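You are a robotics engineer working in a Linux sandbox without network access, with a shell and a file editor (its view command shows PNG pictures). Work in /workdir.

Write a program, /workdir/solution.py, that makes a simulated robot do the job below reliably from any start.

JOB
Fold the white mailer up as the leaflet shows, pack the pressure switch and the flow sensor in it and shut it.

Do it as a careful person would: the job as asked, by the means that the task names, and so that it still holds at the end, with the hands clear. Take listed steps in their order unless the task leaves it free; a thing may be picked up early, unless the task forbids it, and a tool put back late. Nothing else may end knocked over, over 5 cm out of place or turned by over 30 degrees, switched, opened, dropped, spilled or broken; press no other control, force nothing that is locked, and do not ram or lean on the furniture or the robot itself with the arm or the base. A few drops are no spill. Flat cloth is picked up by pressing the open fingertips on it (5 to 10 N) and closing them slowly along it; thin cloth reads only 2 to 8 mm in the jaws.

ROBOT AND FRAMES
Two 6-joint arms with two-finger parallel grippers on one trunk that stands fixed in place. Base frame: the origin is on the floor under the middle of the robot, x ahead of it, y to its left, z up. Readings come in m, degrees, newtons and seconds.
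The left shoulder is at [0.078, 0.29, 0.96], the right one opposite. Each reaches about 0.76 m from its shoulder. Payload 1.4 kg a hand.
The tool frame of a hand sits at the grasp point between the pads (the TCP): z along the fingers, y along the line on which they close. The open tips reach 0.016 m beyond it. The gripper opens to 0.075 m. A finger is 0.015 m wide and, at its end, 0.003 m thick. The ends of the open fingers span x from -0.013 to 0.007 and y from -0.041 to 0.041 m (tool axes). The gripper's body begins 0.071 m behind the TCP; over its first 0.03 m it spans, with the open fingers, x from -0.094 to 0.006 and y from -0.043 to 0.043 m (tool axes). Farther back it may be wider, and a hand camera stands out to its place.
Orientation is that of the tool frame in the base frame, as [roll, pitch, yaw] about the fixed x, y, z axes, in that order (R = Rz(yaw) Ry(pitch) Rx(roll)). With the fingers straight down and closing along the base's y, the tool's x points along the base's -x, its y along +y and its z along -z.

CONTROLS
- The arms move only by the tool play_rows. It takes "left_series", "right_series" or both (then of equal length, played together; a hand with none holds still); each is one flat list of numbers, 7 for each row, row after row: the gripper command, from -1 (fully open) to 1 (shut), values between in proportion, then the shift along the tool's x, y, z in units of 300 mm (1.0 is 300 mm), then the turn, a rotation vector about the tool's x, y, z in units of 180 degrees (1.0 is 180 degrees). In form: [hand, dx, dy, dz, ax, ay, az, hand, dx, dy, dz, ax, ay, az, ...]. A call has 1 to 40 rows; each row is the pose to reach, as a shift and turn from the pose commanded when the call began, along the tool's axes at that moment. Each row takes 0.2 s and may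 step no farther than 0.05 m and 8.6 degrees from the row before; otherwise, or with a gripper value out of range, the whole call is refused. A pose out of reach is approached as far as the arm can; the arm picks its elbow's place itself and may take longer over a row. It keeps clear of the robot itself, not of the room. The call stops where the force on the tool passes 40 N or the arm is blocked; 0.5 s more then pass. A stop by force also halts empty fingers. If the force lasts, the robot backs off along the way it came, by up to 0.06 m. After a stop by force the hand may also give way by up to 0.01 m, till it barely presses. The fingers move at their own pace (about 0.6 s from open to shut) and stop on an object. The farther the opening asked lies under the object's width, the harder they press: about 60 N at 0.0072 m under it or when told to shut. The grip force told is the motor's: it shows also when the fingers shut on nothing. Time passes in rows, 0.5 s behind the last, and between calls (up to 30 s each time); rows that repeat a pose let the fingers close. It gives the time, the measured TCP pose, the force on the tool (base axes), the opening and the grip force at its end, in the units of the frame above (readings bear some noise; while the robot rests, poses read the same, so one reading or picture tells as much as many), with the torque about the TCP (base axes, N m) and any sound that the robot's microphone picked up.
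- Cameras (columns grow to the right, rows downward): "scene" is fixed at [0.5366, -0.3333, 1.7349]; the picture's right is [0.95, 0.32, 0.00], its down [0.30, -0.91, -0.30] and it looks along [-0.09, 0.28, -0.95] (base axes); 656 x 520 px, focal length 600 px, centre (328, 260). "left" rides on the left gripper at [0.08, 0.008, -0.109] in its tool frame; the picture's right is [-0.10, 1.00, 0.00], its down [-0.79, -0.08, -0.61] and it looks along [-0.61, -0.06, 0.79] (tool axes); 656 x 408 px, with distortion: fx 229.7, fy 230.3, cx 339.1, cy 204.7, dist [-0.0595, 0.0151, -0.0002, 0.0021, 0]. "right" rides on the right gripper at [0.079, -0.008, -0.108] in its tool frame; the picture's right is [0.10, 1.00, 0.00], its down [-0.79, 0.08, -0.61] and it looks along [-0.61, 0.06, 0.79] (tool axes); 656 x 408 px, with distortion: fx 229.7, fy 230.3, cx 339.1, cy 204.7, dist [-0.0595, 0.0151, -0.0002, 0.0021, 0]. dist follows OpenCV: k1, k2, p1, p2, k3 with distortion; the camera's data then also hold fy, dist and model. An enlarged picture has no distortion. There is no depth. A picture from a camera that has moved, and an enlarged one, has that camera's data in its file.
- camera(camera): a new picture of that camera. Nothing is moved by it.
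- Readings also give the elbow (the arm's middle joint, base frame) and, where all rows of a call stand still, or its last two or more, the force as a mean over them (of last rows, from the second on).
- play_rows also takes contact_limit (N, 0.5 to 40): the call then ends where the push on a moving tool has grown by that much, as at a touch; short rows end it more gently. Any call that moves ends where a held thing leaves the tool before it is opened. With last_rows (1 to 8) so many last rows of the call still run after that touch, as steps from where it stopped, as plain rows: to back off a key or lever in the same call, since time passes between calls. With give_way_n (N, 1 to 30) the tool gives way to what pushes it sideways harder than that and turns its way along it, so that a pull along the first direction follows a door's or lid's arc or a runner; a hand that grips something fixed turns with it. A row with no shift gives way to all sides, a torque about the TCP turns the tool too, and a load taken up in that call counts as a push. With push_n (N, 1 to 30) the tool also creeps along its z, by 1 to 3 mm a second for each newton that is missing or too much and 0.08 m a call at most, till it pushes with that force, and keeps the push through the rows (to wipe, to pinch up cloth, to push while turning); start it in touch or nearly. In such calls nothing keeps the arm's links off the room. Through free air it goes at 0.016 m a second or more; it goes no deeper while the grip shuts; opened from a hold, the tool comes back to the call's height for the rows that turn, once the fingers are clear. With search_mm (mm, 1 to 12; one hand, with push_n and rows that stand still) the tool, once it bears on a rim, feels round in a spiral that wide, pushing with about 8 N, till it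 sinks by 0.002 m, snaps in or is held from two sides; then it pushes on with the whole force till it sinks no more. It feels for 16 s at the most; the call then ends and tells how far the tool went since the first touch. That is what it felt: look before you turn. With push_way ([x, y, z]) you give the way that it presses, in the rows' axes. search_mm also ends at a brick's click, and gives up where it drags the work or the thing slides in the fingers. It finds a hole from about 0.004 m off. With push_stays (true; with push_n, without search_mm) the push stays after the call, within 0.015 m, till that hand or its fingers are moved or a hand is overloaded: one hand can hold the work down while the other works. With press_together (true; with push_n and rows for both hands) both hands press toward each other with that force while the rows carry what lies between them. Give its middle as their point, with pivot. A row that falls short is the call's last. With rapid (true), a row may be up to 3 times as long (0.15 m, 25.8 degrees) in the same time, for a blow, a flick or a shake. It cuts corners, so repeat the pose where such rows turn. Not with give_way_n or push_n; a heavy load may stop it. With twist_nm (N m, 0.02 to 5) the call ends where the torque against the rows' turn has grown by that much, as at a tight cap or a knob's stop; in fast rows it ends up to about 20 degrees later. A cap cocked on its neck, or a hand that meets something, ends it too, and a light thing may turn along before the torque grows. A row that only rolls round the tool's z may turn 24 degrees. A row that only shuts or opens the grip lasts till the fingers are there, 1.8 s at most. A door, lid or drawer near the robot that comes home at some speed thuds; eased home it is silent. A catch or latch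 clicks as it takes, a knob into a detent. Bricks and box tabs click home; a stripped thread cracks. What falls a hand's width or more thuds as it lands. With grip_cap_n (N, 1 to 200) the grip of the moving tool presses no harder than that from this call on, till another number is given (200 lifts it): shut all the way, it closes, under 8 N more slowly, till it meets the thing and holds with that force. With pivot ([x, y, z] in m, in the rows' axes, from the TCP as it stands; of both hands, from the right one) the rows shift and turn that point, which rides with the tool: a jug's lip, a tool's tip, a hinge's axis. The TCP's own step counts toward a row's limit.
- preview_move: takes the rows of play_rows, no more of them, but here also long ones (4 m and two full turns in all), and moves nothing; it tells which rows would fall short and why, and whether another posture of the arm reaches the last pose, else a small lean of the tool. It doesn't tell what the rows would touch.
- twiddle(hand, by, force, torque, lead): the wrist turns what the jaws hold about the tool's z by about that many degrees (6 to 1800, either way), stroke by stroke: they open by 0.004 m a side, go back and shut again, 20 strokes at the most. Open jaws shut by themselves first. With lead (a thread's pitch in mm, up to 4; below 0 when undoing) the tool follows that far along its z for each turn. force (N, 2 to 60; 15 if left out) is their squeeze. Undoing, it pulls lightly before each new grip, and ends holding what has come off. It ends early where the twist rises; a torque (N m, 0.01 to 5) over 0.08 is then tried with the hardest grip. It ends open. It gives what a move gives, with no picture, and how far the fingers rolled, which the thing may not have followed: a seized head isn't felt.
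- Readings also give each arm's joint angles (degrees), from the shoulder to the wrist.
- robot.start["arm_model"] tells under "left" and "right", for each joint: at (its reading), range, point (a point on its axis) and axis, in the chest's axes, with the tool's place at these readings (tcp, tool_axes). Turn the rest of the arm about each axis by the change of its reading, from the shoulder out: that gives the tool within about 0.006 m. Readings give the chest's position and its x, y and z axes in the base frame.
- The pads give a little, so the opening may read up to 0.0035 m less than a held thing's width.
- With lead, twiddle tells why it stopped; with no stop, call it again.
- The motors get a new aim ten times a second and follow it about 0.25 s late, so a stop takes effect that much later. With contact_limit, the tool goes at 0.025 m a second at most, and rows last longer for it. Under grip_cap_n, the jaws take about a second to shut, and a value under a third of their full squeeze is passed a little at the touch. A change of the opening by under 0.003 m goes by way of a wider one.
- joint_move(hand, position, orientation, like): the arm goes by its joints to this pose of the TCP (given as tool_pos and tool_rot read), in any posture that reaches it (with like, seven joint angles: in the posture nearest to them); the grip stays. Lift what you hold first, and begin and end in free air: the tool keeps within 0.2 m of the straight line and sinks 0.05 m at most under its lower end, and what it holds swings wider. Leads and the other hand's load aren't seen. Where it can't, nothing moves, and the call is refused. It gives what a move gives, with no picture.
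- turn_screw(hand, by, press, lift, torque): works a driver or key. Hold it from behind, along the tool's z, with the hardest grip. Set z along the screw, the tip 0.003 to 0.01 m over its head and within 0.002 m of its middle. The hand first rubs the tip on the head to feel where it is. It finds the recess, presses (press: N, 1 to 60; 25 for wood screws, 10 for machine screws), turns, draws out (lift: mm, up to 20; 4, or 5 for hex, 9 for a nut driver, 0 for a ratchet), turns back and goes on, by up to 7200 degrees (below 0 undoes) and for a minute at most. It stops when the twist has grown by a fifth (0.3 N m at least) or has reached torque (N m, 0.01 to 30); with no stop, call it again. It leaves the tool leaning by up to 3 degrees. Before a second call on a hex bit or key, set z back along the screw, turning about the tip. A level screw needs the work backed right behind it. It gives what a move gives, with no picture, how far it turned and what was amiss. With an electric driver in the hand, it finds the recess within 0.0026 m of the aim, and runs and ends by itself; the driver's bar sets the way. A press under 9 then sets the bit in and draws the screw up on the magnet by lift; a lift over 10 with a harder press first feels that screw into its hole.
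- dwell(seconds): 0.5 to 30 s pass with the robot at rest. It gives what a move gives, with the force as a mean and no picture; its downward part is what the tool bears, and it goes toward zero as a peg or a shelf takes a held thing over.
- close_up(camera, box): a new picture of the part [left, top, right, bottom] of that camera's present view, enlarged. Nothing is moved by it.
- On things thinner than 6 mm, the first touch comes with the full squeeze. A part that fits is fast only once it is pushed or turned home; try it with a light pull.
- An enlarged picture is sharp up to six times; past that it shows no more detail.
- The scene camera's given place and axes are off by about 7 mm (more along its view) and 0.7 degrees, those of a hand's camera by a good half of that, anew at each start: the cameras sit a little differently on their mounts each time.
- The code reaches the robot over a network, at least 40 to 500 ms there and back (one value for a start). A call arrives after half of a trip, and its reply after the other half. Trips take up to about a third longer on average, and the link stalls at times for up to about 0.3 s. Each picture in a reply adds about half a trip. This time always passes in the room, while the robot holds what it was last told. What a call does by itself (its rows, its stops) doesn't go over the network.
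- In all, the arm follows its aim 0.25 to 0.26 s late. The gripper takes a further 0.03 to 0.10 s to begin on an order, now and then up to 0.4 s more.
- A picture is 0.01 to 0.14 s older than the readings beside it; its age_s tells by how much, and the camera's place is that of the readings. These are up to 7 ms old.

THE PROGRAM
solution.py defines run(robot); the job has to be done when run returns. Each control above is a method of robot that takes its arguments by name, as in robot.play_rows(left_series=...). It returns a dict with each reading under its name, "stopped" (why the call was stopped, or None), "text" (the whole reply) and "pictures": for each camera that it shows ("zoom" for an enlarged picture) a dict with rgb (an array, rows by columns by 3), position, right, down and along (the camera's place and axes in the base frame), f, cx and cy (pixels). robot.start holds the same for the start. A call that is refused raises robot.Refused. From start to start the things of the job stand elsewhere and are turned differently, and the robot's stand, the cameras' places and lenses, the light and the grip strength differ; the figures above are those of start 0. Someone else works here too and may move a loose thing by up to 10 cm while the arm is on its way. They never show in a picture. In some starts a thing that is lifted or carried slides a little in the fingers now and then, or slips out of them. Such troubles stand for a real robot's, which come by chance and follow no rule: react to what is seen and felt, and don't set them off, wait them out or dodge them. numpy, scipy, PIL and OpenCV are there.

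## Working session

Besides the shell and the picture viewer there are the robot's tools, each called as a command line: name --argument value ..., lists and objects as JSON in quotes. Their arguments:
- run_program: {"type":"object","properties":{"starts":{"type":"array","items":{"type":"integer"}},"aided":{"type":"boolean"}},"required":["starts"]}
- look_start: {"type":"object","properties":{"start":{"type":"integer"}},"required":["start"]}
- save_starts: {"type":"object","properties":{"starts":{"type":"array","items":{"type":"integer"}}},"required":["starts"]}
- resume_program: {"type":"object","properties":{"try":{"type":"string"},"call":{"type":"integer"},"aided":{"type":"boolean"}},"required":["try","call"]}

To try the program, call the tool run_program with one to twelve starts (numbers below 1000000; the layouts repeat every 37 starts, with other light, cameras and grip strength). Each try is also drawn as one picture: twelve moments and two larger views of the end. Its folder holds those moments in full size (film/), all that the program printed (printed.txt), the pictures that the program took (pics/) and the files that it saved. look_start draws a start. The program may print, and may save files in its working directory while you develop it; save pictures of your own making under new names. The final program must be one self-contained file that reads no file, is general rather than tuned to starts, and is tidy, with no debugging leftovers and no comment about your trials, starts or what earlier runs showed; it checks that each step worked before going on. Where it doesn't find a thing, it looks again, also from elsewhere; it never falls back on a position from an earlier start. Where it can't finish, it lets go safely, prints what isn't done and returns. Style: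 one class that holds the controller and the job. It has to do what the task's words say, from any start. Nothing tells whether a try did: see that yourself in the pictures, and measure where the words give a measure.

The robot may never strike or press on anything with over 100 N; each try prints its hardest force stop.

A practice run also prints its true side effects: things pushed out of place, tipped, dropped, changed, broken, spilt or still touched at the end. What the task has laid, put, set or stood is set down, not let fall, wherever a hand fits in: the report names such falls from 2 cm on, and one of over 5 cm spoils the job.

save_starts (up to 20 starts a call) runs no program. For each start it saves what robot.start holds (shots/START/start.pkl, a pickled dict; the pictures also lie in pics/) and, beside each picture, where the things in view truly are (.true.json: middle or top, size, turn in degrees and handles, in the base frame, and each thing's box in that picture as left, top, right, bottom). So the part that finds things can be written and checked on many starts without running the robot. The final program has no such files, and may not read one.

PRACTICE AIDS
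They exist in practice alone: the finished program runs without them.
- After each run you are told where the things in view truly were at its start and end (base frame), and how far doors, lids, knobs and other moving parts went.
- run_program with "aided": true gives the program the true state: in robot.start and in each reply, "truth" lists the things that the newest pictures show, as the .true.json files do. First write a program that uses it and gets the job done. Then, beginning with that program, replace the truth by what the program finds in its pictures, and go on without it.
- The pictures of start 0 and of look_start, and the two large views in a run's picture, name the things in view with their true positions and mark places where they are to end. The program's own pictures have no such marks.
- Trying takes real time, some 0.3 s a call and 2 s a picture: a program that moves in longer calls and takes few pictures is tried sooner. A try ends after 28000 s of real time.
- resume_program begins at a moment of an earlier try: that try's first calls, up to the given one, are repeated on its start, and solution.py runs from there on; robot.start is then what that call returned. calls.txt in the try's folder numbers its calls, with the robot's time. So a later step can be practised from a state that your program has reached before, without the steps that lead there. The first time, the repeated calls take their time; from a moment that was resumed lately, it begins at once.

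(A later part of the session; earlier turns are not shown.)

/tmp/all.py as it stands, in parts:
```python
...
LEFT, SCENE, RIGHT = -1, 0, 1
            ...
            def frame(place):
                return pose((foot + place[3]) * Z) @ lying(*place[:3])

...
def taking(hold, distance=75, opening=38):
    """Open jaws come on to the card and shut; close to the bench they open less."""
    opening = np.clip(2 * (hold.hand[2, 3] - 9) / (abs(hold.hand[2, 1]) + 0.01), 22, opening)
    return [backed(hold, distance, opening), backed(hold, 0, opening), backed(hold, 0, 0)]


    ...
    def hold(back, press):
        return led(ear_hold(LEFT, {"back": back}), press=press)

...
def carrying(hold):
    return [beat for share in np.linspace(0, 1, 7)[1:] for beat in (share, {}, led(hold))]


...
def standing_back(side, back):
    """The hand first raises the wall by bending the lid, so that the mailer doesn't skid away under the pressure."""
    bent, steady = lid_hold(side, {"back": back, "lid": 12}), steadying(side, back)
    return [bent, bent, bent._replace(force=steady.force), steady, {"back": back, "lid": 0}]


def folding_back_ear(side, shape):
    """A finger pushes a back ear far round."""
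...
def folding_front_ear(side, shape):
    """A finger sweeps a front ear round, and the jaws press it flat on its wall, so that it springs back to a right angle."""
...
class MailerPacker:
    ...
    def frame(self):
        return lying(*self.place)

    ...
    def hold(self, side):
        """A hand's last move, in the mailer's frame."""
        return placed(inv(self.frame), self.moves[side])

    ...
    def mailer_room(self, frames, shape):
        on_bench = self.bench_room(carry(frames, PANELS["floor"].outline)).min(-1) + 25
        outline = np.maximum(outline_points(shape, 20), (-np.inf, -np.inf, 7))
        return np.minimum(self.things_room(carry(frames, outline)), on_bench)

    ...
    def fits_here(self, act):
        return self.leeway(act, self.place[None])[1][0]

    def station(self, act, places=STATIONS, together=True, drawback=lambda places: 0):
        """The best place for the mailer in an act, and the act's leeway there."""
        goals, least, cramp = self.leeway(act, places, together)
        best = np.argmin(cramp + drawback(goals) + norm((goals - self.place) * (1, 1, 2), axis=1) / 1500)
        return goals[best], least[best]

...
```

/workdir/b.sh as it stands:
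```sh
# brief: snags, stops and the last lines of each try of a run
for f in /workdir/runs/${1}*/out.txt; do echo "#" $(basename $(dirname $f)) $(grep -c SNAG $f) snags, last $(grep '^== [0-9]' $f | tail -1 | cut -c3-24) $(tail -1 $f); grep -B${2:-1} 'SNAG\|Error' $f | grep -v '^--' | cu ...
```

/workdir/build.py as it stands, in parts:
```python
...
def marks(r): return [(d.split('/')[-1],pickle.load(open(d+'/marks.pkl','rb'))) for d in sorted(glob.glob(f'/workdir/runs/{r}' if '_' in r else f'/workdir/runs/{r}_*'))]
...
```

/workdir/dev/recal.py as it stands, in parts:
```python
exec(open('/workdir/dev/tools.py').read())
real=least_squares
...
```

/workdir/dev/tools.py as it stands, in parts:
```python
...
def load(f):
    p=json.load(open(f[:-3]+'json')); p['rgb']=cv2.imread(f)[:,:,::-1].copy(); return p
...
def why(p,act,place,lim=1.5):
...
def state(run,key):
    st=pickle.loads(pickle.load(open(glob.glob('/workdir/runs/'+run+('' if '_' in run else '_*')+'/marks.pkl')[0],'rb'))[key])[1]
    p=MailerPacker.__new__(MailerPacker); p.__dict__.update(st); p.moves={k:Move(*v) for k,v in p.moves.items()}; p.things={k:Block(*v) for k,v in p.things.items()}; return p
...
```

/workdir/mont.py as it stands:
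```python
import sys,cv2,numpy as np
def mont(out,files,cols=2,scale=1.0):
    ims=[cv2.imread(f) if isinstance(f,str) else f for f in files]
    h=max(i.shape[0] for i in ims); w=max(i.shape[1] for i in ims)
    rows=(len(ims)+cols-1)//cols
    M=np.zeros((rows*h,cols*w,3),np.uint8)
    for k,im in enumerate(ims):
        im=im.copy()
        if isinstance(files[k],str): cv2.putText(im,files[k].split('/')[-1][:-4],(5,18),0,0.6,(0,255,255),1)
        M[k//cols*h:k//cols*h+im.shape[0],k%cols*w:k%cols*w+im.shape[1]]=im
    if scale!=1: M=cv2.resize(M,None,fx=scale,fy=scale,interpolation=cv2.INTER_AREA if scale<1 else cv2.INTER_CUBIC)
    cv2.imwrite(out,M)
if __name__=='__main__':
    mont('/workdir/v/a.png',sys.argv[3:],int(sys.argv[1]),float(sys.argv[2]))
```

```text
truly, at the start (base frame, m): white mailer middle [0.311, 0.061, 0.741], turned -66.0 degrees; pressure switch middle [0.668, -0.068, 0.754], turned 118.0 degrees; white mailer inside top [0.315, 0.063, 0.743], turned -66.0 degrees; flow sensor middle [0.585, -0.103, 0.754], turned 108.0 degrees; white mailer left outer wall middle [0.267, 0.163, 0.741], turned to -0.0 degrees (shut 90.0, open 0.0); white mailer left back ear middle [0.341, 0.186, 0.741], turned to 0.0 degrees (shut 90.0, open 0.0); white mailer left wall top middle [0.254, 0.191, 0.741], turned to -0.0 degrees (shut 90.0, open 0.0); white mailer left inner wall middle [0.242, 0.218, 0.741], turned to -0.0 degrees (shut 90.0, open 0.0); white mailer left front ear middle [0.199, 0.123, 0.741], turned to -0.0 degrees (shut 90.0, open 0.0); white mailer back wall middle [0.384, 0.093, 0.741], turned to -0.0 degrees (shut 90.0, open 0.0); white mailer left lid wing middle [0.418, 0.208, 0.741], turned to 0.0 degrees (shut 90.0, open 0.0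); white mailer front wall middle [0.239, 0.029, 0.741], turned to 0.0 degrees (shut 90.0, open 0.0); white mailer lid middle [0.455, 0.124, 0.741], turned to -0.0 degrees (shut 90.0, open 0.0); white mailer right back ear middle [0.424, -0.002, 0.741], turned to 0.0 degrees (shut 90.0, open 0.0); white mailer right outer wall middle [0.356, -0.041, 0.741], turned to -0.0 degrees (shut 90.0, open 0.0); white mailer tuck flap middle [0.522, 0.153, 0.741], turned to -0.0 degrees (shut 90.0, open 0.0)
truly, at the end (base frame, m): white mailer middle [0.454, -0.062, 0.741], turned -101.0 degrees; mailer leaflet middle [0.499, 0.441, 0.873], turned -50.0 degrees; white mailer right wall top middle [0.439, -0.14, 0.797], turned to 82.1 degrees (shut 90.0, open 0.0); white mailer right outer wall middle [0.438, -0.144, 0.769], turned to 89.5 degrees (shut 90.0, open 0.0); white mailer right inner wall middle [0.44, -0.137, 0.771], turned to 97.0 degrees (shut 90.0, open 0.0); white mailer right lid wing middle [0.444, -0.128, 0.775], turned to 103.3 degrees (shut 90.0, open 0.0); white mailer front wall middle [0.404, -0.052, 0.769], turned to 89.6 degrees (shut 90.0, open 0.0); white mailer tuck flap middle [0.407, -0.052, 0.768], turned to 86.6 degrees (shut 90.0, open 0.0); white mailer lid middle [0.456, -0.062, 0.794], turned to 92.8 degrees (shut 90.0, open 0.0); white mailer left front ear middle [0.441, 0.023, 0.768], turned to 89.4 degrees (shut 90.0, open 0.0); white mailer back wall middle [0.505, -0.071, 0.769], turned to 89.9 degrees (shut 90.0, open 0.0); white mailer left wall top middle [0.47, 0.017, 0.797], turned to 80.5 degrees (shut 90.0, open 0.0)
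truly, parts that move: white mailer left outer wall turns from 90 (shut) to 0 (open) degrees: -0 at the start, -0 to 90 on the way, 89.6 at the end; white mailer left back ear turns from 90 (shut) to 0 (open) degrees: 0 at the start, -0.2 to 90.7 on the way, 89.4 at the end; white mailer left wall top turns from 90 (shut) to 0 (open) degrees: -0 at the start, -0 to 98.5 on the way, 80.5 at the end; white mailer left inner wall turns from 90 (shut) to 0 (open) degrees: -0 at the start, -0 to 110 on the way, 98.7 at the end; white mailer left front ear turns from 90 (shut) to 0 (open) degrees: -0 at the start, -0.8 to 89.8 on the way, 89.4 at the end; white mailer back wall turns from 90 (shut) to 0 (open) degrees: -0 at the start, -0.1 to 91.4 on the way, 89.9 at the end; white mailer left lid wing turns from 90 (shut) to 0 (open) degrees: 0 at the start, 0 to 172 on the way, 103.3 at the end; white mailer front wall turns from 90 (shut) to 0 (open) degrees: 0 at the start, 0 to 92.8 on the way, 89.6 at the end
The mailer is folded, packed and shut.

start 56: the program ran to its end; ended at 370 s after 200 calls; force stops 1, the hardest at 40 N; side effects: mailer lid is still touched; mailer left dust is still touched; picture: runs/125_start56/film.png
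truly, at the start (base frame, m): white mailer middle [0.364, 0.011, 0.741], turned 23.0 degrees; pressure switch middle [0.593, -0.02, 0.754], turned -151.0 degrees; white mailer inside top [0.362, 0.015, 0.743], turned 23.0 degrees; flow sensor middle [0.631, -0.101, 0.754], turned -161.0 degrees; white mailer back wall middle [0.333, 0.084, 0.741], turned to -0.0 degrees (shut 90.0, open 0.0); white mailer lid middle [0.303, 0.155, 0.741], turned to -0.0 degrees (shut 90.0, open 0.0); white mailer left back ear middle [0.239, 0.043, 0.741], turned to 0.0 degrees (shut 90.0, open 0.0); white mailer left lid wing middle [0.218, 0.12, 0.741], turned to 0.0 degrees (shut 90.0, open 0.0); white mailer right back ear middle [0.428, 0.122, 0.741], turned to 0.0 degrees (shut 90.0, open 0.0); white mailer right lid wing middle [0.388, 0.191, 0.741], turned to 0.0 degrees (shut 90.0, open 0.0); white mailer tuck flap middle [0.274, 0.223, 0.741], turned to -0.0 degrees (shut 90.0, open 0.0); white mailer left outer wall middle [0.261, -0.032, 0.741], turned to -0.0 degrees (shut 90.0, open 0.0); white mailer right outer wall middle [0.466, 0.054, 0.741], turned to -0.0 degrees (shut 90.0, open 0.0); white mailer left wall top middle [0.233, -0.044, 0.741], turned to -0.0 degrees (shut 90.0, open 0.0); white mailer left front ear middle [0.299, -0.1, 0.741], turned to -0.0 degrees (shut 90.0, open 0.0); white mailer front wall middle [0.394, -0.061, 0.741], turned to 0.0 degrees (shut 90.0, open 0.0)
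truly, at the end (base frame, m): white mailer middle [0.531, 0.129, 0.742], turned -16.0 degrees; pressure switch middle [0.615, -0.035, 0.754], turned -159.0 degrees; white mailer inside top [0.533, 0.133, 0.743], turned -16.0 degrees; flow sensor middle [0.64, -0.121, 0.754], turned -169.0 degrees; white mailer left lid wing middle [0.47, 0.248, 0.837], turned to 1.2 degrees (shut 90.0, open 0.0); white mailer lid middle [0.558, 0.223, 0.836], turned to 0.6 degrees (shut 90.0, open 0.0); white mailer tuck flap middle [0.567, 0.254, 0.902], turned to 0.4 degrees (shut 90.0, open 0.0); white mailer left back ear middle [0.45, 0.217, 0.765], turned to 1.4 degrees (shut 90.0, open 0.0); white mailer back wall middle [0.549, 0.19, 0.766], turned to 63.4 degrees (shut 90.0, open 0.0); mailer leaflet middle [0.561, 0.369, 0.873], turned -44.0 degrees; white mailer left outer wall middle [0.425, 0.159, 0.742], turned to 0.7 degrees (shut 90.0, open 0.0); white mailer right lid wing middle [0.647, 0.198, 0.836], turned to 0.3 degrees (shut 90.0, open 0.0); white mailer left wall top middle [0.395, 0.168, 0.742], turned to 1.3 degrees (shut 90.0, open 0.0); white mailer left inner wall middle [0.366, 0.176, 0.743], turned to 0.0 degrees (shut 90.0, open 0.0); white mailer left front ear middle [0.416, 0.097, 0.765], turned to -0.9 degrees (shut 90.0, open 0.0); white mailer right back ear middle [0.647, 0.161, 0.765], turned to 0.4 degrees (shut 90.0, open 0.0)
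truly, parts that move: white mailer back wall turns from 90 (shut) to 0 (open) degrees: -0 at the start, -0.1 to 99.5 on the way, 63.4 at the end; white mailer lid turns from 90 (shut) to 0 (open) degrees: -0 at the start, -0 to 1.3 on the way, 0.6 at the end; white mailer left back ear turns from 90 (shut) to 0 (open) degrees: 0 at the start, 0 to 2 on the way, 1.4 at the end; white mailer left lid wing turns from 90 (shut) to 0 (open) degrees: 0 at the start, 0 to 1.4 on the way, 1.2 at the end; white mailer right back ear turns from 90 (shut) to 0 (open) degrees: 0 at the start, 0 to 0.4 on the way, 0.4 at the end; white mailer right lid wing turns from 90 (shut) to 0 (open) degrees: 0 at the start, 0 to 0.3 on the way, 0.3 at the end; white mailer tuck flap turns from 90 (shut) to 0 (open) degrees: -0 at the start, -0 to 0.4 on the way, 0.4 at the end; white mailer left outer wall turns from 90 (shut) to 0 (open) degrees: -0 at the start, -0 to 1.4 on the way, 0.7 at the end
Trying to make room: an arm could not follow.
Trying to make room: stopped in row 1 (right hand): the force on the tool passed its limit at 40 N (the readings are from after the stop); the commanded pose is now the measured one.
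Trying to fold the right ears in: there is no room to work.
Trying to fold the right ears in: there is no room to work.

start 59: the program ran to its end; ended at 923 s after 387 calls; force stops 2, the hardest at 41 N; side effects: none; picture: runs/125_start59/film.png
truly, at the start (base frame, m): white mailer middle [0.305, 0.089, 0.741], turned -16.0 degrees; pressure switch middle [0.557, -0.231, 0.754], turned 11.0 degrees; white mailer inside top [0.306, 0.093, 0.743], turned -16.0 degrees; flow sensor middle [0.548, -0.142, 0.754], turned 1.0 degrees; white mailer back wall middle [0.326, 0.165, 0.741], turned to -0.0 degrees (shut 90.0, open 0.0); white mailer right back ear middle [0.424, 0.136, 0.741], turned to 0.0 degrees (shut 90.0, open 0.0); white mailer lid middle [0.347, 0.24, 0.741], turned to -0.0 degrees (shut 90.0, open 0.0); white mailer right lid wing middle [0.436, 0.215, 0.741], turned to 0.0 degrees (shut 90.0, open 0.0); white mailer right outer wall middle [0.411, 0.059, 0.741], turned to -0.0 degrees (shut 90.0, open 0.0); white mailer left back ear middle [0.227, 0.192, 0.741], turned to 0.0 degrees (shut 90.0, open 0.0); white mailer left lid wing middle [0.259, 0.265, 0.741], turned to 0.0 degrees (shut 90.0, open 0.0); white mailer right wall top middle [0.441, 0.051, 0.741], turned to -0.0 degrees (shut 90.0, open 0.0); white mailer tuck flap middle [0.367, 0.311, 0.741], turned to -0.0 degrees (shut 90.0, open 0.0); white mailer left outer wall middle [0.198, 0.119, 0.741], turned to -0.0 degrees (shut 90.0, open 0.0); white mailer front wall middle [0.283, 0.013, 0.741], turned to 0.0 degrees (shut 90.0, open 0.0); white mailer right inner wall middle [0.47, 0.042, 0.741], turned to -0.0 degrees (shut 90.0, open 0.0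)
truly, at the end (base frame, m): white mailer middle [0.488, 0.059, 0.741], turned -106.0 degrees; pressure switch middle [0.557, -0.231, 0.754], turned 11.0 degrees; white mailer inside top [0.492, 0.058, 0.743], turned -106.0 degrees; flow sensor middle [0.548, -0.142, 0.754], turned 1.0 degrees; white mailer right lid wing middle [0.567, -0.06, 0.83], turned to -0.9 degrees (shut 90.0, open 0.0); white mailer right inner wall middle [0.459, -0.044, 0.799], turned to 54.0 degrees (shut 90.0, open 0.0); white mailer right back ear middle [0.509, -0.037, 0.775], turned to 72.5 degrees (shut 90.0, open 0.0); white mailer right wall top middle [0.453, -0.063, 0.779], turned to 48.0 degrees (shut 90.0, open 0.0); white mailer right outer wall middle [0.459, -0.042, 0.759], turned to 38.0 degrees (shut 90.0, open 0.0); white mailer lid middle [0.592, 0.029, 0.83], turned to -3.6 degrees (shut 90.0, open 0.0); calibration tray middle [0.551, -0.187, 0.746], turned 7.0 degrees; white mailer tuck flap middle [0.632, 0.018, 0.891], turned to 0.2 degrees (shut 90.0, open 0.0); white mailer right front ear middle [0.421, -0.007, 0.775], turned to 84.8 degrees (shut 90.0, open 0.0); white mailer back wall middle [0.552, 0.041, 0.765], turned to 59.2 degrees (shut 90.0, open 0.0); white mailer front wall middle [0.425, 0.077, 0.764], turned to 57.6 degrees (shut 90.0, open 0.0); white mailer left lid wing middle [0.618, 0.117, 0.83], turned to -0.2 degrees (shut 90.0, open 0.0)
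truly, parts that move: white mailer back wall turns from 90 (shut) to 0 (open) degrees: -0 at the start, -0.1 to 92.8 on the way, 59.2 at the end; white mailer right back ear turns from 90 (shut) to 0 (open) degrees: 0 at the start, -1.1 to 129.4 on the way, 72.5 at the end; white mailer lid turns from 90 (shut) to 0 (open) degrees: -0 at the start, -10.8 to 6.7 on the way, -3.6 at the end; white mailer right lid wing turns from 90 (shut) to 0 (open) degrees: 0 at the start, -3.5 to 0.3 on the way, -0.9 at the end; white mailer right outer wall turns from 90 (shut) to 0 (open) degrees: -0 at the start, -0.1 to 90.7 on the way, 38 at the end; white mailer left back ear turns from 90 (shut) to 0 (open) degrees: 0 at the start, -0.8 to 94.5 on the way, 77.6 at the end; white mailer left lid wing turns from 90 (shut) to 0 (open) degrees: 0 at the start, -0.5 to 1.4 on the way, -0.2 at the end; white mailer right wall top turns from 90 (shut) to 0 (open) degrees: -0 at the start, -0.3 to 89.2 on the way, 48 at the end
Trying to roll and lock the right wall: stopped in row 4 (right hand): the force on the tool passed its limit at 41 N (the readings are from after the stop); the commanded pose is now the measured one.
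Trying to roll and lock the right wall: the front wall does not stay upright.
Trying to roll and lock the right wall: the tab did not click home.
Trying to roll and lock the right wall: stopped in row 19 (right hand): the force on the tool passed its limit at 41 N (the readings are from after the stop); the commanded pose is now the measured one.

start 61: the program ran to its end; ended at 699 s after 349 calls; force stops 0; side effects: none; picture: runs/125_start61/film.png
truly, at the start (base frame, m): white mailer middle [0.344, -0.118, 0.741], turned -121.0 degrees; pressure switch middle [0.512, -0.513, 0.754], turned 111.0 degrees; white mailer inside top [0.348, -0.12, 0.743], turned -121.0 degrees; flow sensor middle [0.426, -0.539, 0.754], turned 101.0 degrees; white mailer front wall middle [0.277, -0.078, 0.741], turned to 0.0 degrees (shut 90.0, open 0.0); white mailer left front ear middle [0.33, 0.009, 0.741], turned to -0.0 degrees (shut 90.0, open 0.0); white mailer left outer wall middle [0.401, -0.023, 0.741], turned to -0.0 degrees (shut 90.0, open 0.0); white mailer right front ear middle [0.225, -0.166, 0.741], turned to -0.0 degrees (shut 90.0, open 0.0); white mailer left wall top middle [0.417, 0.003, 0.741], turned to -0.0 degrees (shut 90.0, open 0.0); white mailer left inner wall middle [0.432, 0.029, 0.741], turned to -0.0 degrees (shut 90.0, open 0.0); white mailer right outer wall middle [0.287, -0.214, 0.741], turned to -0.0 degrees (shut 90.0, open 0.0); white mailer back wall middle [0.412, -0.159, 0.741], turned to -0.0 degrees (shut 90.0, open 0.0); calibration tray middle [0.469, -0.527, 0.746], turned 107.0 degrees; white mailer right inner wall middle [0.256, -0.266, 0.741], turned to -0.0 degrees (shut 90.0, open 0.0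); white mailer left back ear middle [0.463, -0.07, 0.741], turned to 0.0 degrees (shut 90.0, open 0.0); white mailer right wall top middle [0.271, -0.24, 0.741], turned to -0.0 degrees (shut 90.0, open 0.0)
truly, at the end (base frame, m): white mailer middle [0.441, -0.101, 0.741], turned -98.0 degrees; white mailer right wall top middle [0.429, -0.181, 0.797], turned to 82.1 degrees (shut 90.0, open 0.0); white mailer right front ear middle [0.4, -0.177, 0.768], turned to 89.4 degrees (shut 90.0, open 0.0); white mailer right outer wall middle [0.429, -0.184, 0.769], turned to 89.5 degrees (shut 90.0, open 0.0); calibration tray middle [0.468, -0.528, 0.746], turned 107.0 degrees; white mailer right inner wall middle [0.43, -0.177, 0.771], turned to 97.1 degrees (shut 90.0, open 0.0); white mailer right lid wing middle [0.433, -0.168, 0.775], turned to 103.3 degrees (shut 90.0, open 0.0); white mailer front wall middle [0.389, -0.094, 0.769], turned to 89.2 degrees (shut 90.0, open 0.0); white mailer tuck flap middle [0.393, -0.095, 0.768], turned to 87.4 degrees (shut 90.0, open 0.0); white mailer lid middle [0.442, -0.102, 0.794], turned to 92.0 degrees (shut 90.0, open 0.0); white mailer back wall middle [0.491, -0.109, 0.769], turned to 90.6 degrees (shut 90.0, open 0.0); white mailer left lid wing middle [0.451, -0.035, 0.775], turned to 103.3 degrees (shut 90.0, open 0.0); white mailer left wall top middle [0.452, -0.022, 0.797], turned to 82.0 degrees (shut 90.0, open 0.0)
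truly, parts that move: white mailer front wall turns from 90 (shut) to 0 (open) degrees: 0 at the start, 0 to 92.8 on the way, 89.2 at the end; white mailer left front ear turns from 90 (shut) to 0 (open) degrees: -0 at the start, -0.5 to 91.6 on the way, 89.4 at the end; white mailer left outer wall turns from 90 (shut) to 0 (open) degrees: -0 at the start, -0.1 to 90.4 on the way, 89.5 at the end; white mailer right front ear turns from 90 (shut) to 0 (open) degrees: -0 at the start, -0.5 to 90 on the way, 89.4 at the end; white mailer left wall top turns from 90 (shut) to 0 (open) degrees: -0 at the start, -0.4 to 99.1 on the way, 82 at the end; white mailer left inner wall turns from 90 (shut) to 0 (open) degrees: -0 at the start, -0 to 109.1 on the way, 97.2 at the end; white mailer right outer wall turns from 90 (shut) to 0 (open) degrees: -0 at the start, -0 to 90.4 on the way, 89.5 at the end; white mailer back wall turns from 90 (shut) to 0 (open) degrees: -0 at the start, -0.1 to 91.4 on the way, 90.6 at the end
The mailer is folded, packed and shut.

start 65: the program ran to its end; ended at 789 s after 404 calls; force stops 0; side effects: none; picture: runs/125_start65/film.png
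truly, at the start (base frame, m): white mailer middle [0.266, 0.04, 0.741], turned -63.0 degrees; pressure switch middle [0.55, -0.091, 0.754], turned -85.0 degrees; white mailer inside top [0.269, 0.042, 0.743], turned -63.0 degrees; flow sensor middle [0.64, -0.091, 0.754], turned -95.0 degrees; white mailer left back ear middle [0.288, 0.167, 0.741], turned to 0.0 degrees (shut 90.0, open 0.0); white mailer left lid wing middle [0.364, 0.194, 0.741], turned to 0.0 degrees (shut 90.0, open 0.0); white mailer right inner wall middle [0.344, -0.113, 0.741], turned to -0.0 degrees (shut 90.0, open 0.0); white mailer back wall middle [0.336, 0.076, 0.741], turned to -0.0 degrees (shut 90.0, open 0.0); white mailer left outer wall middle [0.215, 0.139, 0.741], turned to -0.0 degrees (shut 90.0, open 0.0); white mailer right wall top middle [0.33, -0.086, 0.741], turned to -0.0 degrees (shut 90.0, open 0.0); white mailer right front ear middle [0.243, -0.086, 0.741], turned to -0.0 degrees (shut 90.0, open 0.0); white mailer left wall top middle [0.201, 0.167, 0.741], turned to -0.0 degrees (shut 90.0, open 0.0); white mailer lid middle [0.405, 0.112, 0.741], turned to -0.0 degrees (shut 90.0, open 0.0); white mailer right outer wall middle [0.316, -0.058, 0.741], turned to -0.0 degrees (shut 90.0, open 0.0); white mailer left inner wall middle [0.188, 0.193, 0.741], turned to -0.0 degrees (shut 90.0, open 0.0); white mailer left front ear middle [0.15, 0.096, 0.741], turned to -0.0 degrees (shut 90.0, open 0.0)
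truly, at the end (base frame, m): white mailer middle [0.432, -0.041, 0.741], turned -101.0 degrees; mailer leaflet middle [0.53, 0.409, 0.873], turned -52.0 degrees; white mailer right wall top middle [0.417, -0.12, 0.797], turned to 80.5 degrees (shut 90.0, open 0.0); white mailer right front ear middle [0.388, -0.114, 0.768], turned to 89.4 degrees (shut 90.0, open 0.0); white mailer right outer wall middle [0.416, -0.123, 0.769], turned to 89.6 degrees (shut 90.0, open 0.0); white mailer right inner wall middle [0.417, -0.116, 0.771], turned to 98.7 degrees (shut 90.0, open 0.0); white mailer right lid wing middle [0.42, -0.107, 0.775], turned to 103.3 degrees (shut 90.0, open 0.0); white mailer left front ear middle [0.418, 0.043, 0.768], turned to 89.4 degrees (shut 90.0, open 0.0); white mailer front wall middle [0.381, -0.031, 0.769], turned to 89.0 degrees (shut 90.0, open 0.0); white mailer tuck flap middle [0.384, -0.032, 0.768], turned to 88.1 degrees (shut 90.0, open 0.0); white mailer lid middle [0.432, -0.041, 0.794], turned to 91.4 degrees (shut 90.0, open 0.0); white mailer left wall top middle [0.447, 0.038, 0.797], turned to 80.2 degrees (shut 90.0, open 0.0); white mailer left outer wall middle [0.448, 0.041, 0.769], turned to 89.6 degrees (shut 90.0, open 0.0); white mailer left inner wall middle [0.446, 0.034, 0.771], turned to 98.9 degrees (shut 90.0, open 0.0); white mailer left lid wing middle [0.445, 0.025, 0.775], turned to 103.3 degrees (shut 90.0, open 0.0); white mailer back wall middle [0.482, -0.05, 0.769], turned to 91.3 degrees (shut 90.0, open 0.0)
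truly, parts that move: white mailer left back ear turns from 90 (shut) to 0 (open) degrees: 0 at the start, 0 to 97.8 on the way, 89.5 at the end; white mailer left lid wing turns from 90 (shut) to 0 (open) degrees: 0 at the start, 0 to 172 on the way, 103.3 at the end; white mailer right inner wall turns from 90 (shut) to 0 (open) degrees: -0 at the start, -0 to 107.7 on the way, 98.7 at the end; white mailer back wall turns from 90 (shut) to 0 (open) degrees: -0 at the start, -0.1 to 105.9 on the way, 91.3 at the end; white mailer left outer wall turns from 90 (shut) to 0 (open) degrees: -0 at the start, -0 to 90.1 on the way, 89.6 at the end; white mailer right wall top turns from 90 (shut) to 0 (open) degrees: -0 at the start, -0.2 to 98.6 on the way, 80.5 at the end; white mailer right front ear turns from 90 (shut) to 0 (open) degrees: -0 at the start, -0.9 to 89.8 on the way, 89.4 at the end; white mailer left wall top turns from 90 (shut) to 0 (open) degrees: -0 at the start, -0 to 95.3 on the way, 80.2 at the end
Trying to roll and lock the left wall: the jaws missed the card.
The mailer is folded, packed and shut.

start 69: the program ran to its end; ended at 825 s after 349 calls; force stops 0; side effects: none; picture: runs/125_start69/film.png
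truly, at the start (base frame, m): white mailer middle [0.25, 0.142, 0.741], turned -81.0 degrees; pressure switch middle [0.645, -0.036, 0.754], turned 49.0 degrees; white mailer inside top [0.253, 0.143, 0.743], turned -81.0 degrees; flow sensor middle [0.581, 0.028, 0.754], turned 39.0 degrees; white mailer back wall middle [0.328, 0.155, 0.741], turned to -0.0 degrees (shut 90.0, open 0.0); white mailer left back ear middle [0.31, 0.256, 0.741], turned to 0.0 degrees (shut 90.0, open 0.0); white mailer lid middle [0.404, 0.168, 0.741], turned to -0.0 degrees (shut 90.0, open 0.0); white mailer left lid wing middle [0.39, 0.258, 0.741], turned to 0.0 degrees (shut 90.0, open 0.0); white mailer left outer wall middle [0.232, 0.252, 0.741], turned to -0.0 degrees (shut 90.0, open 0.0); white mailer left wall top middle [0.227, 0.282, 0.741], turned to -0.0 degrees (shut 90.0, open 0.0); white mailer tuck flap middle [0.477, 0.18, 0.741], turned to -0.0 degrees (shut 90.0, open 0.0); white mailer right back ear middle [0.343, 0.054, 0.741], turned to 0.0 degrees (shut 90.0, open 0.0); white mailer right lid wing middle [0.419, 0.077, 0.741], turned to 0.0 degrees (shut 90.0, open 0.0); white mailer left inner wall middle [0.222, 0.312, 0.741], turned to -0.0 degrees (shut 90.0, open 0.0); white mailer front wall middle [0.172, 0.13, 0.741], turned to 0.0 degrees (shut 90.0, open 0.0); white mailer right outer wall middle [0.267, 0.033, 0.741], turned to -0.0 degrees (shut 90.0, open 0.0)
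truly, at the end (base frame, m): white mailer middle [0.434, 0.01, 0.741], turned -91.0 degrees; mailer leaflet middle [0.553, 0.412, 0.873], turned -56.0 degrees; white mailer left wall top middle [0.435, 0.09, 0.797], turned to 80.7 degrees (shut 90.0, open 0.0); white mailer left outer wall middle [0.435, 0.093, 0.769], turned to 89.6 degrees (shut 90.0, open 0.0); white mailer right front ear middle [0.404, -0.07, 0.768], turned to 89.4 degrees (shut 90.0, open 0.0); white mailer right wall top middle [0.433, -0.071, 0.797], turned to 82.8 degrees (shut 90.0, open 0.0); white mailer left inner wall middle [0.435, 0.086, 0.771], turned to 98.5 degrees (shut 90.0, open 0.0); white mailer left lid wing middle [0.437, 0.077, 0.775], turned to 103.3 degrees (shut 90.0, open 0.0); white mailer right outer wall middle [0.433, -0.074, 0.769], turned to 89.5 degrees (shut 90.0, open 0.0); white mailer right inner wall middle [0.433, -0.067, 0.771], turned to 96.4 degrees (shut 90.0, open 0.0); white mailer right lid wing middle [0.435, -0.058, 0.775], turned to 103.2 degrees (shut 90.0, open 0.0); white mailer front wall middle [0.382, 0.01, 0.769], turned to 90.2 degrees (shut 90.0, open 0.0); white mailer tuck flap middle [0.386, 0.01, 0.768], turned to 86.8 degrees (shut 90.0, open 0.0)
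truly, parts that move: white mailer back wall turns from 90 (shut) to 0 (open) degrees: -0 at the start, -0.1 to 137.1 on the way, 90.1 at the end; white mailer left back ear turns from 90 (shut) to 0 (open) degrees: 0 at the start, -3.6 to 97.4 on the way, 89.4 at the end; white mailer lid turns from 90 (shut) to 0 (open) degrees: -0 at the start, -11.2 to 92.6 on the way, 92.6 at the end; white mailer left lid wing turns from 90 (shut) to 0 (open) degrees: 0 at the start, -0.5 to 172 on the way, 103.3 at the end; white mailer left outer wall turns from 90 (shut) to 0 (open) degrees: -0 at the start, -0 to 89.9 on the way, 89.6 at the end; white mailer left wall top turns from 90 (shut) to 0 (open) degrees: -0 at the start, -0 to 98.2 on the way, 80.7 at the end; white mailer tuck flap turns from 90 (shut) to 0 (open) degrees: -0 at the start, -0 to 113.4 on the way, 86.8 at the end; white mailer right back ear turns from 90 (shut) to 0 (open) degrees: 0 at the start, -1.9 to 89.6 on the way, 89.4 at the end
The mailer is folded, packed and shut.
```

```bash
cd /workdir; sh b.sh 125 1
```

```text
# 125_start37 0 snags, last 13 fold the wings in == end t=801 cpu=126
# 125_start39 0 snags, last 13 fold the wings in == end t=856 cpu=131
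# 125_start40 0 snags, last 13 fold the wings in == end t=728 cpu=129
# 125_start41 0 snags, last 13 fold the wings in == end t=703 cpu=122
# 125_start49 0 snags, last 13 fold the wings in == end t=716 cpu=117
# 125_start53 0 snags, last 13 fold the wings in == end t=727 cpu=133
# 125_start55 0 snags, last 13 fold the wings in == end t=773 cpu=132
# 125_start56 5 snags, last 4 fold the right ears == end t=370 cpu=84
   ! 65 right hand o row 9 (row 9: the arm would meet the other arm; short by 0.0
67 do_job: L(174 31 68)+0+0+0 o0.0 F1 ^1.1 R(37 223 57)+0+0+0 o0.0 F2 ^3.6 box(7, 55, -10, 0) SNAG an arm could not follow ['<lambda>', 'slide_for', 'slide', 'perform', 'bear', 'go', 'play']
   ! 90 stopped stopped in row 1 (right hand): the force on the tool passed 
92 do_job: L(51 181 4)+0+0+0 o0.0 F3 ^-1.1 R(210 -0 11)+0+0+0 o0.0 F3 ^-2.0 box(36, 16, -6, 0) front? SNAG stopped in row 1 (right hand): the force on the tool passed its limit  ['<lambda>', 'slide_for', 'slide', 'perform', 'bear'
   station 310,232,-50 -0.5 from 529,130,-16
174 do_job: L(-56 97 100)-2-1-1 o2.1 F2 R(-130 -570 189)-1+1+1 o0.0 F1 front? SNAG there is no room to work ['fold_ears', 'steady', 'bring', 'carry_for']
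   station 310,232,-50 -0.4 from 530,131,-16
187 do_job: L(-56 98 100)-1-1-0 o2.1 F2 R(-132 -571 189)-2-1-1 o0.0 F2 front? SNAG there is no room to work ['fold_ears', 'steady', 'bring', 'carry_for']
   station 310,232,-50 -0.6 from 530,129,-16
200 do_job: L(-56 99 99)-3-1+0 o2.1 F3 R(-131 -570 189)-1-1+1 o0.0 F1 front? SNAG there is no room to work ['fold_ears', 'steady', 'bring', 'carry_for']
! 65 right hand o row 9 (row 9: the arm would meet the other arm; short by 0.
! 90 stopped stopped in row 1 (right hand): the force on the tool passed 
# 125_start59 5 snags, last 8 roll and lock the r == end t=920 cpu=142
   ! 206 stopped stopped in row 4 (right hand): the force on the tool passed 
208 do_job: L(-91 6 17)+0+0+0 o2.2 F1 R(66 13 66)+0+0+0 o0.0 F5 box(-14, 2, 4, 0) beR=90 topR=86 inR=1 feR=90 front? SNAG stopped in row 4 (right hand): the force on the tool passed its limit  ['first_side', 'lock_side', 'perform'
251 square_up: box(-3, -1, 1, 0) front=70 lid=-6 LOOK 0.32/210* back~139(88) lid~2(-6) feR~93(87) beR~89 outR~64(46)
251 do_job: L(-83 8 17)+2+3+1 o2.2 F2 R(76 -54 96)+0+1-1 o32.3 F2 SNAG the front wall does not stay upright ['first_side', 'square_up', 'check_pinch']
307 lock_side: R(80 -33 90)-0+1-1 o30.1 F2 box(10, -2, 1, 1) beR=86 outR=49 topR=49 inR=55
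307 do_job: L(-82 8 17)+8-1-0 o2.2 F5 R(80 -33 90)-0+1-1 o30.1 F2 SNAG the tab did not click home ['first_side', 'lock_side']
   ! 364 stopped stopped in row 19 (right hand): the force on the tool passed
366 do_job: L(-82 8 17)+0+0+0 o2.2 F1 R(63 41 68)+0+0+0 o0.0 F4 box(-2, 5, 6, 0) beR=99 topR=50 inR=72 feL=88 feR=96 front? back? SNAG stopped in row 19 (right hand): the force on the tool passed its limit ['first_side', 'lock_sid
387 approach: box(1, -2, 0, 0) LOOK 0.69/626* front~66(58) outL~42 outR~100(38)
387 do_job: L(-256 -329 194)+4-1-1 o0.0 F1 R(137 79 136)+2+0+1 o38.1 F5 SNAG the mailer has been moved ['first_side', 'square_up', 'steady', 'get_hold', 'take', 'approach']
! 19 left hand ou row 10 (row 10: joint 4 at its end (1 is at the shoulder); 
! 21 left hand ou row 14 (row 14: joint 4 at its end (1 is at the shoulder); 
! 23 left hand ou row 14 (row 14: joint 4 at its end (1 is at the shoulder); 
! 25 left hand ou row 14 (row 14: joint 4 at its end (1 is at the shoulder); 
# 125_start61 0 snags, last 13 fold the wings in == end t=698 cpu=126
# 125_start65 1 snags, last 13 fold the wings in == end t=788 cpu=133
287 take: R(80 0 32)-28+5+26 o0.0 F24 box(-29, 32, 18, 2) feL=92 beL=98
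287 do_job: L(-84 17 17)-13-0-3 o4.6 F7 R(80 0 32)-28+5+26 o0.0 F24 SNAG the jaws missed the card ['second_side', 'get_hold', 'take']
# 125_start69 0 snags, last 13 fold the wings in == end t=824 cpu=127
```

```bash
cd /workdir; sed -n '/== 1 /,/== 4/p' runs/125_start56/out.txt | cut -c1-150; echo; grep 'cal\|REJ' runs/125_start59/out.txt | cut -c1-150;  sed -n '/== 8/,$p' runs/125_start59/out.txt | grep -v 'MOVED\|do_job' | cut -c1-170 | head -62; echo; sed -n '/== 9/,/== 10/p' runs/125_start65/out.txt | head -8 | cut -c1-170; grep -B8 -m1 '== 9' runs/125_start65/out.txt | cut -c1-150
```

```text
== 1 make room t=90 cpu=37
   station 380,100,2 1.1 from 361,12,23
   ! 65 right hand o row 9 (row 9: the arm would meet the other arm; short by 0.0
67 do_job: L(174 31 68)+0+0+0 o0.0 F1 ^1.1 R(37 223 57)+0+0+0 o0.0 F2 ^3.6 box(7, 55, -10, 0) SNAG an arm could not follow ['<lambda>', 'slide_for', '
76 inspect: box(-1, 1, 0, 0) front? LOOK 0.97/991
== 1 make room t=146 cpu=49
   station 380,100,2 1.1 from 350,65,13
   ! 90 stopped stopped in row 1 (right hand): the force on the tool passed 
92 do_job: L(51 181 4)+0+0+0 o0.0 F3 ^-1.1 R(210 -0 11)+0+0+0 o0.0 F3 ^-2.0 box(36, 16, -6, 0) front? SNAG stopped in row 1 (right hand): the force on
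103 inspect: box(0, 0, 0, 0) front? LOOK 0.97/1050
== 1 make room t=191 cpu=55
   station 380,100,2 1.1 from 381,90,7
121 slide: L(0 165 83)-1-2-3 o0.0 F1 ^-0.8 R(115 0 83)+0+1-3 o0.0 F1 ^0.6 box(1, -5, 3, 0)
   station 380,100,2 1.1 from 383,96,5
== 2 fold the front wall up t=216 cpu=62
   station 380,100,2 1.1 from 383,96,5
129 approach: box(0, 1, -1, 0) LOOK 0.87/368
135 get_under_front: L(-35 -77 1)+3-2-1 o63.3 F19 ^0.1 R(30 -122 6)-1-0+1 o0.0 F2 box(1, -2, -1, 0)
136 get_under_front: L(-35 -76 14)+4+2-3 o60.3 F24 ^0.1 box(1, -2, 0, 0) front=24
137 get_under_front: R(30 -92 13)-0-4-3 o0.0 F3
138 get_under_front: L(-35 -77 73)-0-1-1 o75.0 F2 ^0.1 box(-4, 3, 1, 3) front=11
143 fold_front: L(0 92 6)-3+2-1 o0.0 F16 ^0.5 R(30 -91 28)+0-0-1 o0.0 F4 box(-4, 14, 2, 38) back=38
147 fold_front: L(22 20 6)-3+2-0 o0.0 F19 ^1.6 box(-3, 2, 2, 2) front=28 back=35
149 fold_front: box(-3, 1, 0, 2) LOOK 0.76/317
150 fold_front: L(-4 20 71)-0-2-1 o0.0 F3 ^1.6 R(30 -104 63)-0-1-2 o0.0 F3 box(-2, 2, 1, 0) front=68
153 fold_front: box(0, 1, 1, 0) LOOK 0.81/604
== 3 fold the back wall up t=270 cpu=67
157 approach: box(-2, 0, 0, 0) LOOK 0.92/497
158 take: R(45 -63 29)-1+0+2 o2.4 F2 box(-2, 1, 0, 0)
   station 340,220,-34 1.5 from 381,98,9
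159 carry_for: R(45 -63 29)-2+3+1 o2.4 F3 box(-2, 5, 0, 0)
162 approach: box(2, -3, 1, 0) LOOK 0.89/433
163 take: L(-99 80 22)-2-2-0 o2.1 F1
164 leave: R(50 -99 98)-1+2-0 o32.4 F3
   station 530,136,-14 0.8 from 341,229,-35
   MOVED 166 pres [ 22. -15.   0.]
   MOVED 166 flow [  9. -20.   0.]
167 fold_back: L(-99 59 36)-1-1-0 o2.1 F4 box(1, -4, -2, 1) back=78 beL=2
168 leave: L(-156 69 83)+2+1+0 o32.1 F2 box(-1, -6, -2, 0) back=65
170 fold_back: box(-2, -2, 0, 0) LOOK 0.91/704
== 4 fold the right ears in t=313 cpu=75

   cal 9 [-4.2  1.3 -3.5  6. ] [-4.2 -2.8 -3.1  1.7]
== 8 roll and lock the right wall t=422 cpu=71
   station 460,64,-106 1.3 from 390,-30,-97
181 carry_for: R(53 72 108)+1-3+2 o1.9 F4 box(1, -4, 1, 1) beL=78
182 steady: R(56 63 109)-0-0-2 o1.9 F8 box(1, -2, 1, 0) back=81
185 approach: box(-1, 0, 0, 0) outL=44 front? LOOK 0.83/739
186 square_up: L(-77 10 13)+1+2+2 o7.0 F1 R(56 40 109)+0+1-2 o1.9 F7 box(0, -1, 0, 0) back=93 beL=93 beR=88 feL=90
188 square_up: box(1, 1, 0, 0) LOOK 0.80/476 front~69(64) beL~77(93) outL~47(42)
189 square_up: L(-79 6 13)+1+2+1 o2.2 F4 R(56 57 109)-1+1+1 o1.9 F4 box(1, 1, 1, 0) lid=-11 beL=90 outL=39
190 square_up: L(-79 6 13)+1+2+1 o2.9 F4
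191 leave: R(117 63 152)-1+1-1 o32.0 F3 lid=-7
194 approach: box(-2, -2, 0, 0) LOOK 0.83/519
195 square_up: R(42 -49 30)+0-1+0 o2.6 F13 box(-3, -1, 0, 0) front=93
196 square_up: L(-81 5 17)-1+2+0 o2.9 F1 R(42 -52 30)-1-2-0 o2.9 F9 front=89 back=90 beR=85
197 square_up: L(-81 5 17)-0+2+0 o2.2 F2
198 square_up: R(77 -55 96)-0+1-1 o32.3 F3
200 square_up: box(-2, -1, 0, 0) LOOK 0.86/573 beL~96(90)
201 lock_side: L(-81 6 17)+1-0-1 o2.2 F7 box(-2, -2, 0, 0)
204 approach: box(-1, -4, 0, 0) LOOK 0.91/672 beL~94(89)
205 lock_side: R(73 -3 29)-10+9+24 o27.2 F37 box(-15, 1, 4, 0) beR=99 outR=91 topR=78 inR=11 feR=99 front?
   ! 206 stopped stopped in row 4 (right hand): the force on the tool passed 
219 inspect: box(-3, -2, 0, 0) front=69 back=64 beL=78 beR=79 outR=48 topR=48 feL=88 feR=87 back? LOOK 0.84/1269 outL~43(39)
== 8 roll and lock the right wall t=517 cpu=83
222 approach: box(-1, -1, 0, 0) LOOK 0.85/588
223 take: L(-45 -62 29)+1+0-1 o2.2 F3
   station 450,76,-110 3.5 from 465,77,-99
224 carry_for: L(-45 -62 29)-1+0-1 o2.2 F3 box(-2, -1, 0, 0) back=61
227 approach: box(3, -2, 0, 0) LOOK 0.73/515 feL~81(88) outL~43(39)
228 take: R(56 110 93)-1-1+0 o2.2 F4 box(2, -2, 0, 0) back=59 lid=-5
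229 leave: L(-40 -91 99)-1+1-1 o32.0 F3
   station 430,52,-110 1.3 from 453,80,-111
231 carry_for: R(56 110 93)-1+0+0 o1.9 F4 box(-1, -2, 0, 1) front?
232 steady: R(56 63 109)+1-1-3 o1.9 F8 box(0, -6, 1, 0) back=80 lid=5
235 approach: box(-2, -1, 0, 0) front? LOOK 0.81/720 outR~61
236 square_up: L(-77 10 13)+0+3+2 o7.0 F1 R(56 40 109)-0+2-3 o1.9 F8 back=92 beL=94 outL=36 beR=87 wingR=-3 feL=92 front?
238 square_up: box(1, -2, 0, 0) front? LOOK 0.80/472 beL~78(94) outL~41(36) outR~67
239 square_up: L(-79 6 13)+1+3+1 o1.9 F4 R(56 57 109)-0-1+0 o1.9 F3 box(2, -1, 1, 0) lid=-10 beL=90 feL=90
240 square_up: L(-79 6 13)+1+3+1 o2.9 F4
241 leave: R(117 63 152)-0+1-2 o32.0 F3 box(1, -2, 1, 0)
244 approach: box(-2, -2, 1, 0) outR=46 LOOK 0.74/461 lid~-5 outR~64(46)
245 square_up: R(42 -49 30)+1-1-1 o2.6 F11 box(-3, -2, 1, 0) front=93
246 square_up: L(-82 7 17)-0+3+0 o2.9 F1 R(42 -52 30)+0-2-2 o2.9 F10 front=89 back=88 beR=84
247 square_up: L(-82 7 17)+1+3+1 o2.2 F3
248 square_up: R(77 -55 96)+0+1-1 o32.3 F2 box(-2, -2, 1, 0) front=73
251 square_up: box(-3, -1, 1, 0) front=70 lid=-6 LOOK 0.32/210* back~139(88) lid~2(-6) feR~93(87) beR~89 outR~64(46)
262 inspect: box(-3, -1, 0, 0) back=64 beL=78 beR=79 feL=88 back? LOOK 0.86/1255 outL~40(36) outR~67(45)
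== 8 roll and lock the right wall t=622 cpu=100
265 approach: box(1, -2, 0, 0) front? LOOK 0.85/790 outL~39 outR~67(45)
266 take: R(56 104 96)-0-1+0 o2.2 F3 box(2, 0, 1, 1) back=62 front?
267 steady: R(56 63 109)+1-2-3 o2.2 F5 box(2, 0, 1, 0) back=83 lid=1
270 approach: box(0, -1, 0, 0) front? LOOK 0.81/733 outR~67
271 square_up: L(-77 10 13)+2+2+2 o8.0 F2 R(56 40 109)+1-0-4 o2.2 F5 box(1, -3, 0, 0) back=93 lid=3 beL=92 beR=88 feL=90 front?
273 square_up: box(4, -1, 0, 0) front? LOOK 0.81/393 beL~79(92) outL~40(36) beR~81(88) outR~82
274 square_up: L(-79 3 13)+2+4+2 o2.2 F2 R(56 57 109)+2-0-1 o2.2 F5 box(3, -2, 1, 0) lid=-11 beL=89
275 square_up: L(-79 3 13)+2+3+2 o2.9 F3
276 leave: R(117 63 152)+1+2-1 o32.0 F4 lid=-7
279 approach: box(-2, -1, 1, 0) LOOK 0.69/407 outR~82(45)
280 square_up: R(42 -49 30)+1-0-0 o2.6 F13 box(-3, -2, 1, 0) front=93
281 square_up: L(-84 5 17)+1+3+2 o2.9 F2 R(42 -52 30)+0-1-2 o2.9 F8 front=89 back=88 beR=84
282 square_up: L(-84 5 17)+1+3+2 o2.2 F1
283 square_up: R(77 -55 96)-2+0-2 o32.3 F3
285 square_up: box(-5, -2, 0, 0) LOOK 0.68/286 back~125(88) beL~93(89) outR~85(45)
   station 470,64,-94 2.0 from 421,53,-106

== 9 roll and lock the left wall t=513 cpu=100
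286 approach: box(1, 2, 0, 1) LOOK 0.88/478 beL~91(88)
287 take: R(80 0 32)-28+5+26 o0.0 F24 box(-29, 32, 18, 2) feL=92 beL=98
287 do_job: L(-84 17 17)-13-0-3 o4.6 F7 R(80 0 32)-28+5+26 o0.0 F24 SNAG the jaws missed the card ['second_side', 'get_hold', 'take']
298 inspect: box(-2, 0, 0, 0) back=85 feL=88 beL=77 LOOK 0.86/1193
== 9 roll and lock the left wall t=541 cpu=102
301 approach: box(-2, -2, 1, 0) LOOK 0.88/703
302 take: R(80 0 32)+0-0+0 o8.7 F0 box(-1, -2, 1, 0)
277 lock_side: R(80 -3 33)-2-2-5 o15.3 F18 inR=88 back?
278 lock_side: R(80 -3 33)-3-2-6 o15.9 F14 back?
279 lock_side: R(80 -3 33)+7-10-13 o8.5 F14 box(4, -5, -1, 0) topR=72 inR=108
280 lock_side: R(80 -3 33)+7-10-14 o9.1 F12
   ! 281 heard click
281 lock_side: R(80 -3 33)+7-10-14 o9.4 F9 topR=80 inR=100
282 lock_side: R(80 -3 33)+4-5-5 o9.4 F4 box(4, -4, -1, 2)
283 lock_side: R(80 -33 90)+0+0-3 o30.3 F3 box(4, -4, -1, 1)
== 9 roll and lock the left wall t=513 cpu=100
```

```bash
cd /workdir; cat > /tmp/t.py <<'E'
exec(open('/workdir/dev/tools.py').read())
import re
for d in sorted(glob.glob('runs/12[25]_*')+glob.glob('runs/111_*')):
    M=pickle.load(open(d+'/marks.pkl','rb')); T=open(d+'/out.txt').read(); m=re.search(r'^(\d+) lock_side: R\(73.*',T,re.M)
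    if not m: continue
    n=int(m.group(1)); ks=sorted(int(k[1:]) for k in M if isinstance(k,str)); i=ks.index(n)
    o=[]
    for k in ks[i-4:i+1:2]+[n+1]:
        a=pickle.loads(M.get(f'c{k}',M[f'c{n}']))[2]['ang']; o.append('%.1f/%.1f'%(a['front'],a['back']))
    a=pickle.loads(M[f'c{ks[i-1]}'])[2]['ang']
    c=re.search(r'! (\d+) heard click',T)
    print(d[5:],*o,'lid %.0f'%a['lid'],'ears %.0f %.0f'%(a['front ear',1],a['back ear',1]),m.group(0).split()[4][3:],m.group(0).split()[6],'click',c and int(c.group(1))-n)
p=state('125_start56','c174'); a=standing_back(LEFT,80)+folding_back_ear(RIGHT,{"back":80})+folding_front_ear(RIGHT,p.shape); h=p.hold(LEFT)
print(p.station([{}]+taking(h)+a)); g=p.station(carrying(h)+taking(h)+a); print(g); why(p,[p.shape]+carrying(h)+taking(h)+a,g[0]); print(p.mailer_room(p.frame[None],p.shape),p.fits_here([h]))
E
python3 /tmp/t.py
```

```text
111_start1 89.2/89.6 89.2/89.6 89.2/89.6 89.2/89.6 lid -7 ears 88 84 -3+1+2 F4 click 2
111_start10 88.8/89.0 89.0/89.3 89.1/89.3 89.2/89.3 lid -7 ears 87 84 -2+3+2 F3 click 2
111_start14 89.1/88.7 89.1/88.7 89.1/88.7 89.3/88.7 lid -7 ears 88 83 -3+1+2 F4 click 7
111_start17 89.4/89.2 89.4/89.2 89.4/89.2 89.4/89.2 lid -7 ears 88 84 -3+1+2 F6 click 2
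111_start20 89.1/89.2 89.1/89.2 89.1/89.2 89.1/89.2 lid -6 ears 88 84 -2+2+3 F4 click 2
111_start21 89.1/89.1 89.1/89.1 89.1/89.1 89.1/89.1 lid -7 ears 88 85 -1+2+3 F6 click 2
111_start31 89.3/87.3 89.3/87.3 89.4/87.3 89.4/87.3 lid -7 ears 88 82 -3+3+4 F4 click 7
111_start4 89.8/87.6 89.8/87.6 89.9/87.6 90.0/87.6 lid -6 ears 88 83 -2+1+3 F4 click 7
122_start20 89.7/86.2 89.8/86.3 89.9/86.3 89.9/86.3 lid -4 ears 88 80 -2+3+4 F3 click 5
122_start38 89.7/85.9 89.7/85.9 89.8/85.9 89.8/85.9 lid -5 ears 88 75 -3+2+3 F4 click 7
122_start51 89.3/89.2 89.7/89.4 89.7/89.4 89.7/89.4 lid -7 ears 88 84 -2+1+2 F2 click 2
122_start58 89.6/88.7 89.6/88.7 89.8/88.7 89.9/88.7 lid -7 ears 88 83 -4+1+3 F5 click 6
122_start62 89.1/87.5 89.1/87.5 89.2/87.5 89.2/87.5 lid -6 ears 88 81 -0+1+2 F2 click 2
122_start68 89.1/88.0 89.2/88.0 89.5/88.1 89.5/88.1 lid -8 ears 88 83 -4+1+2 F4 click 6
122_start73 90.0/83.4 90.2/83.5 90.5/83.6 90.5/83.6 lid -4 ears 88 78 -4+2+2 F4 click 2
125_start37 89.9/88.7 90.0/88.8 90.3/88.8 90.3/88.8 lid -8 ears 88 83 -3+2+5 F4 click 7
125_start39 89.6/85.7 89.8/85.8 89.9/85.8 89.9/85.8 lid -7 ears 88 80 -3+1+4 F5 click 2
125_start40 89.3/85.6 89.7/86.3 89.6/86.3 89.6/86.3 lid -6 ears 88 78 -4+1+3 F4 click 7
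125_start41 89.9/90.9 89.9/90.9 89.9/90.9 89.9/90.9 lid -8 ears 91 86 -6+2+3 F5 click 7
125_start49 88.6/89.4 88.8/89.5 88.8/89.5 88.8/89.5 lid -7 ears 88 84 -2+2+3 F3 click 5
125_start53 89.3/88.5 89.3/88.5 89.3/88.5 89.4/88.5 lid -7 ears 88 83 -2+2+2 F3 click 7
125_start55 89.2/87.4 89.2/87.5 89.4/87.5 89.4/87.5 lid -6 ears 88 83 -3+2+2 F3 click 2
125_start59 88.8/89.3 88.9/89.4 88.9/89.5 88.9/89.5 lid -7 ears 87 85 -10+9+24 F37 click None
125_start61 89.3/87.0 90.0/87.8 89.9/87.8 90.0/87.8 lid -7 ears 88 81 -3+2+3 F4 click 2
125_start65 89.8/85.9 90.0/86.1 90.1/86.1 90.1/86.1 lid -6 ears 88 81 -4+3+4 F5 click 7
125_start69 89.2/89.6 89.5/89.7 89.5/89.7 89.5/89.7 lid -8 ears 88 85 -3+2+2 F2 click 2
(array([360.,  88., -70.]), np.float64(3.084266959934984))
(array([310., 232., -50.]), np.float64(-0.523759580032357))
[310. 232. -50.] {'card': (-0.5, 5), 'Rj3-': (1.0, 27), 'Rtray': (1.3, 28), 'bench': (0.9, 0)}
[4.3] 6.376370532796005
```

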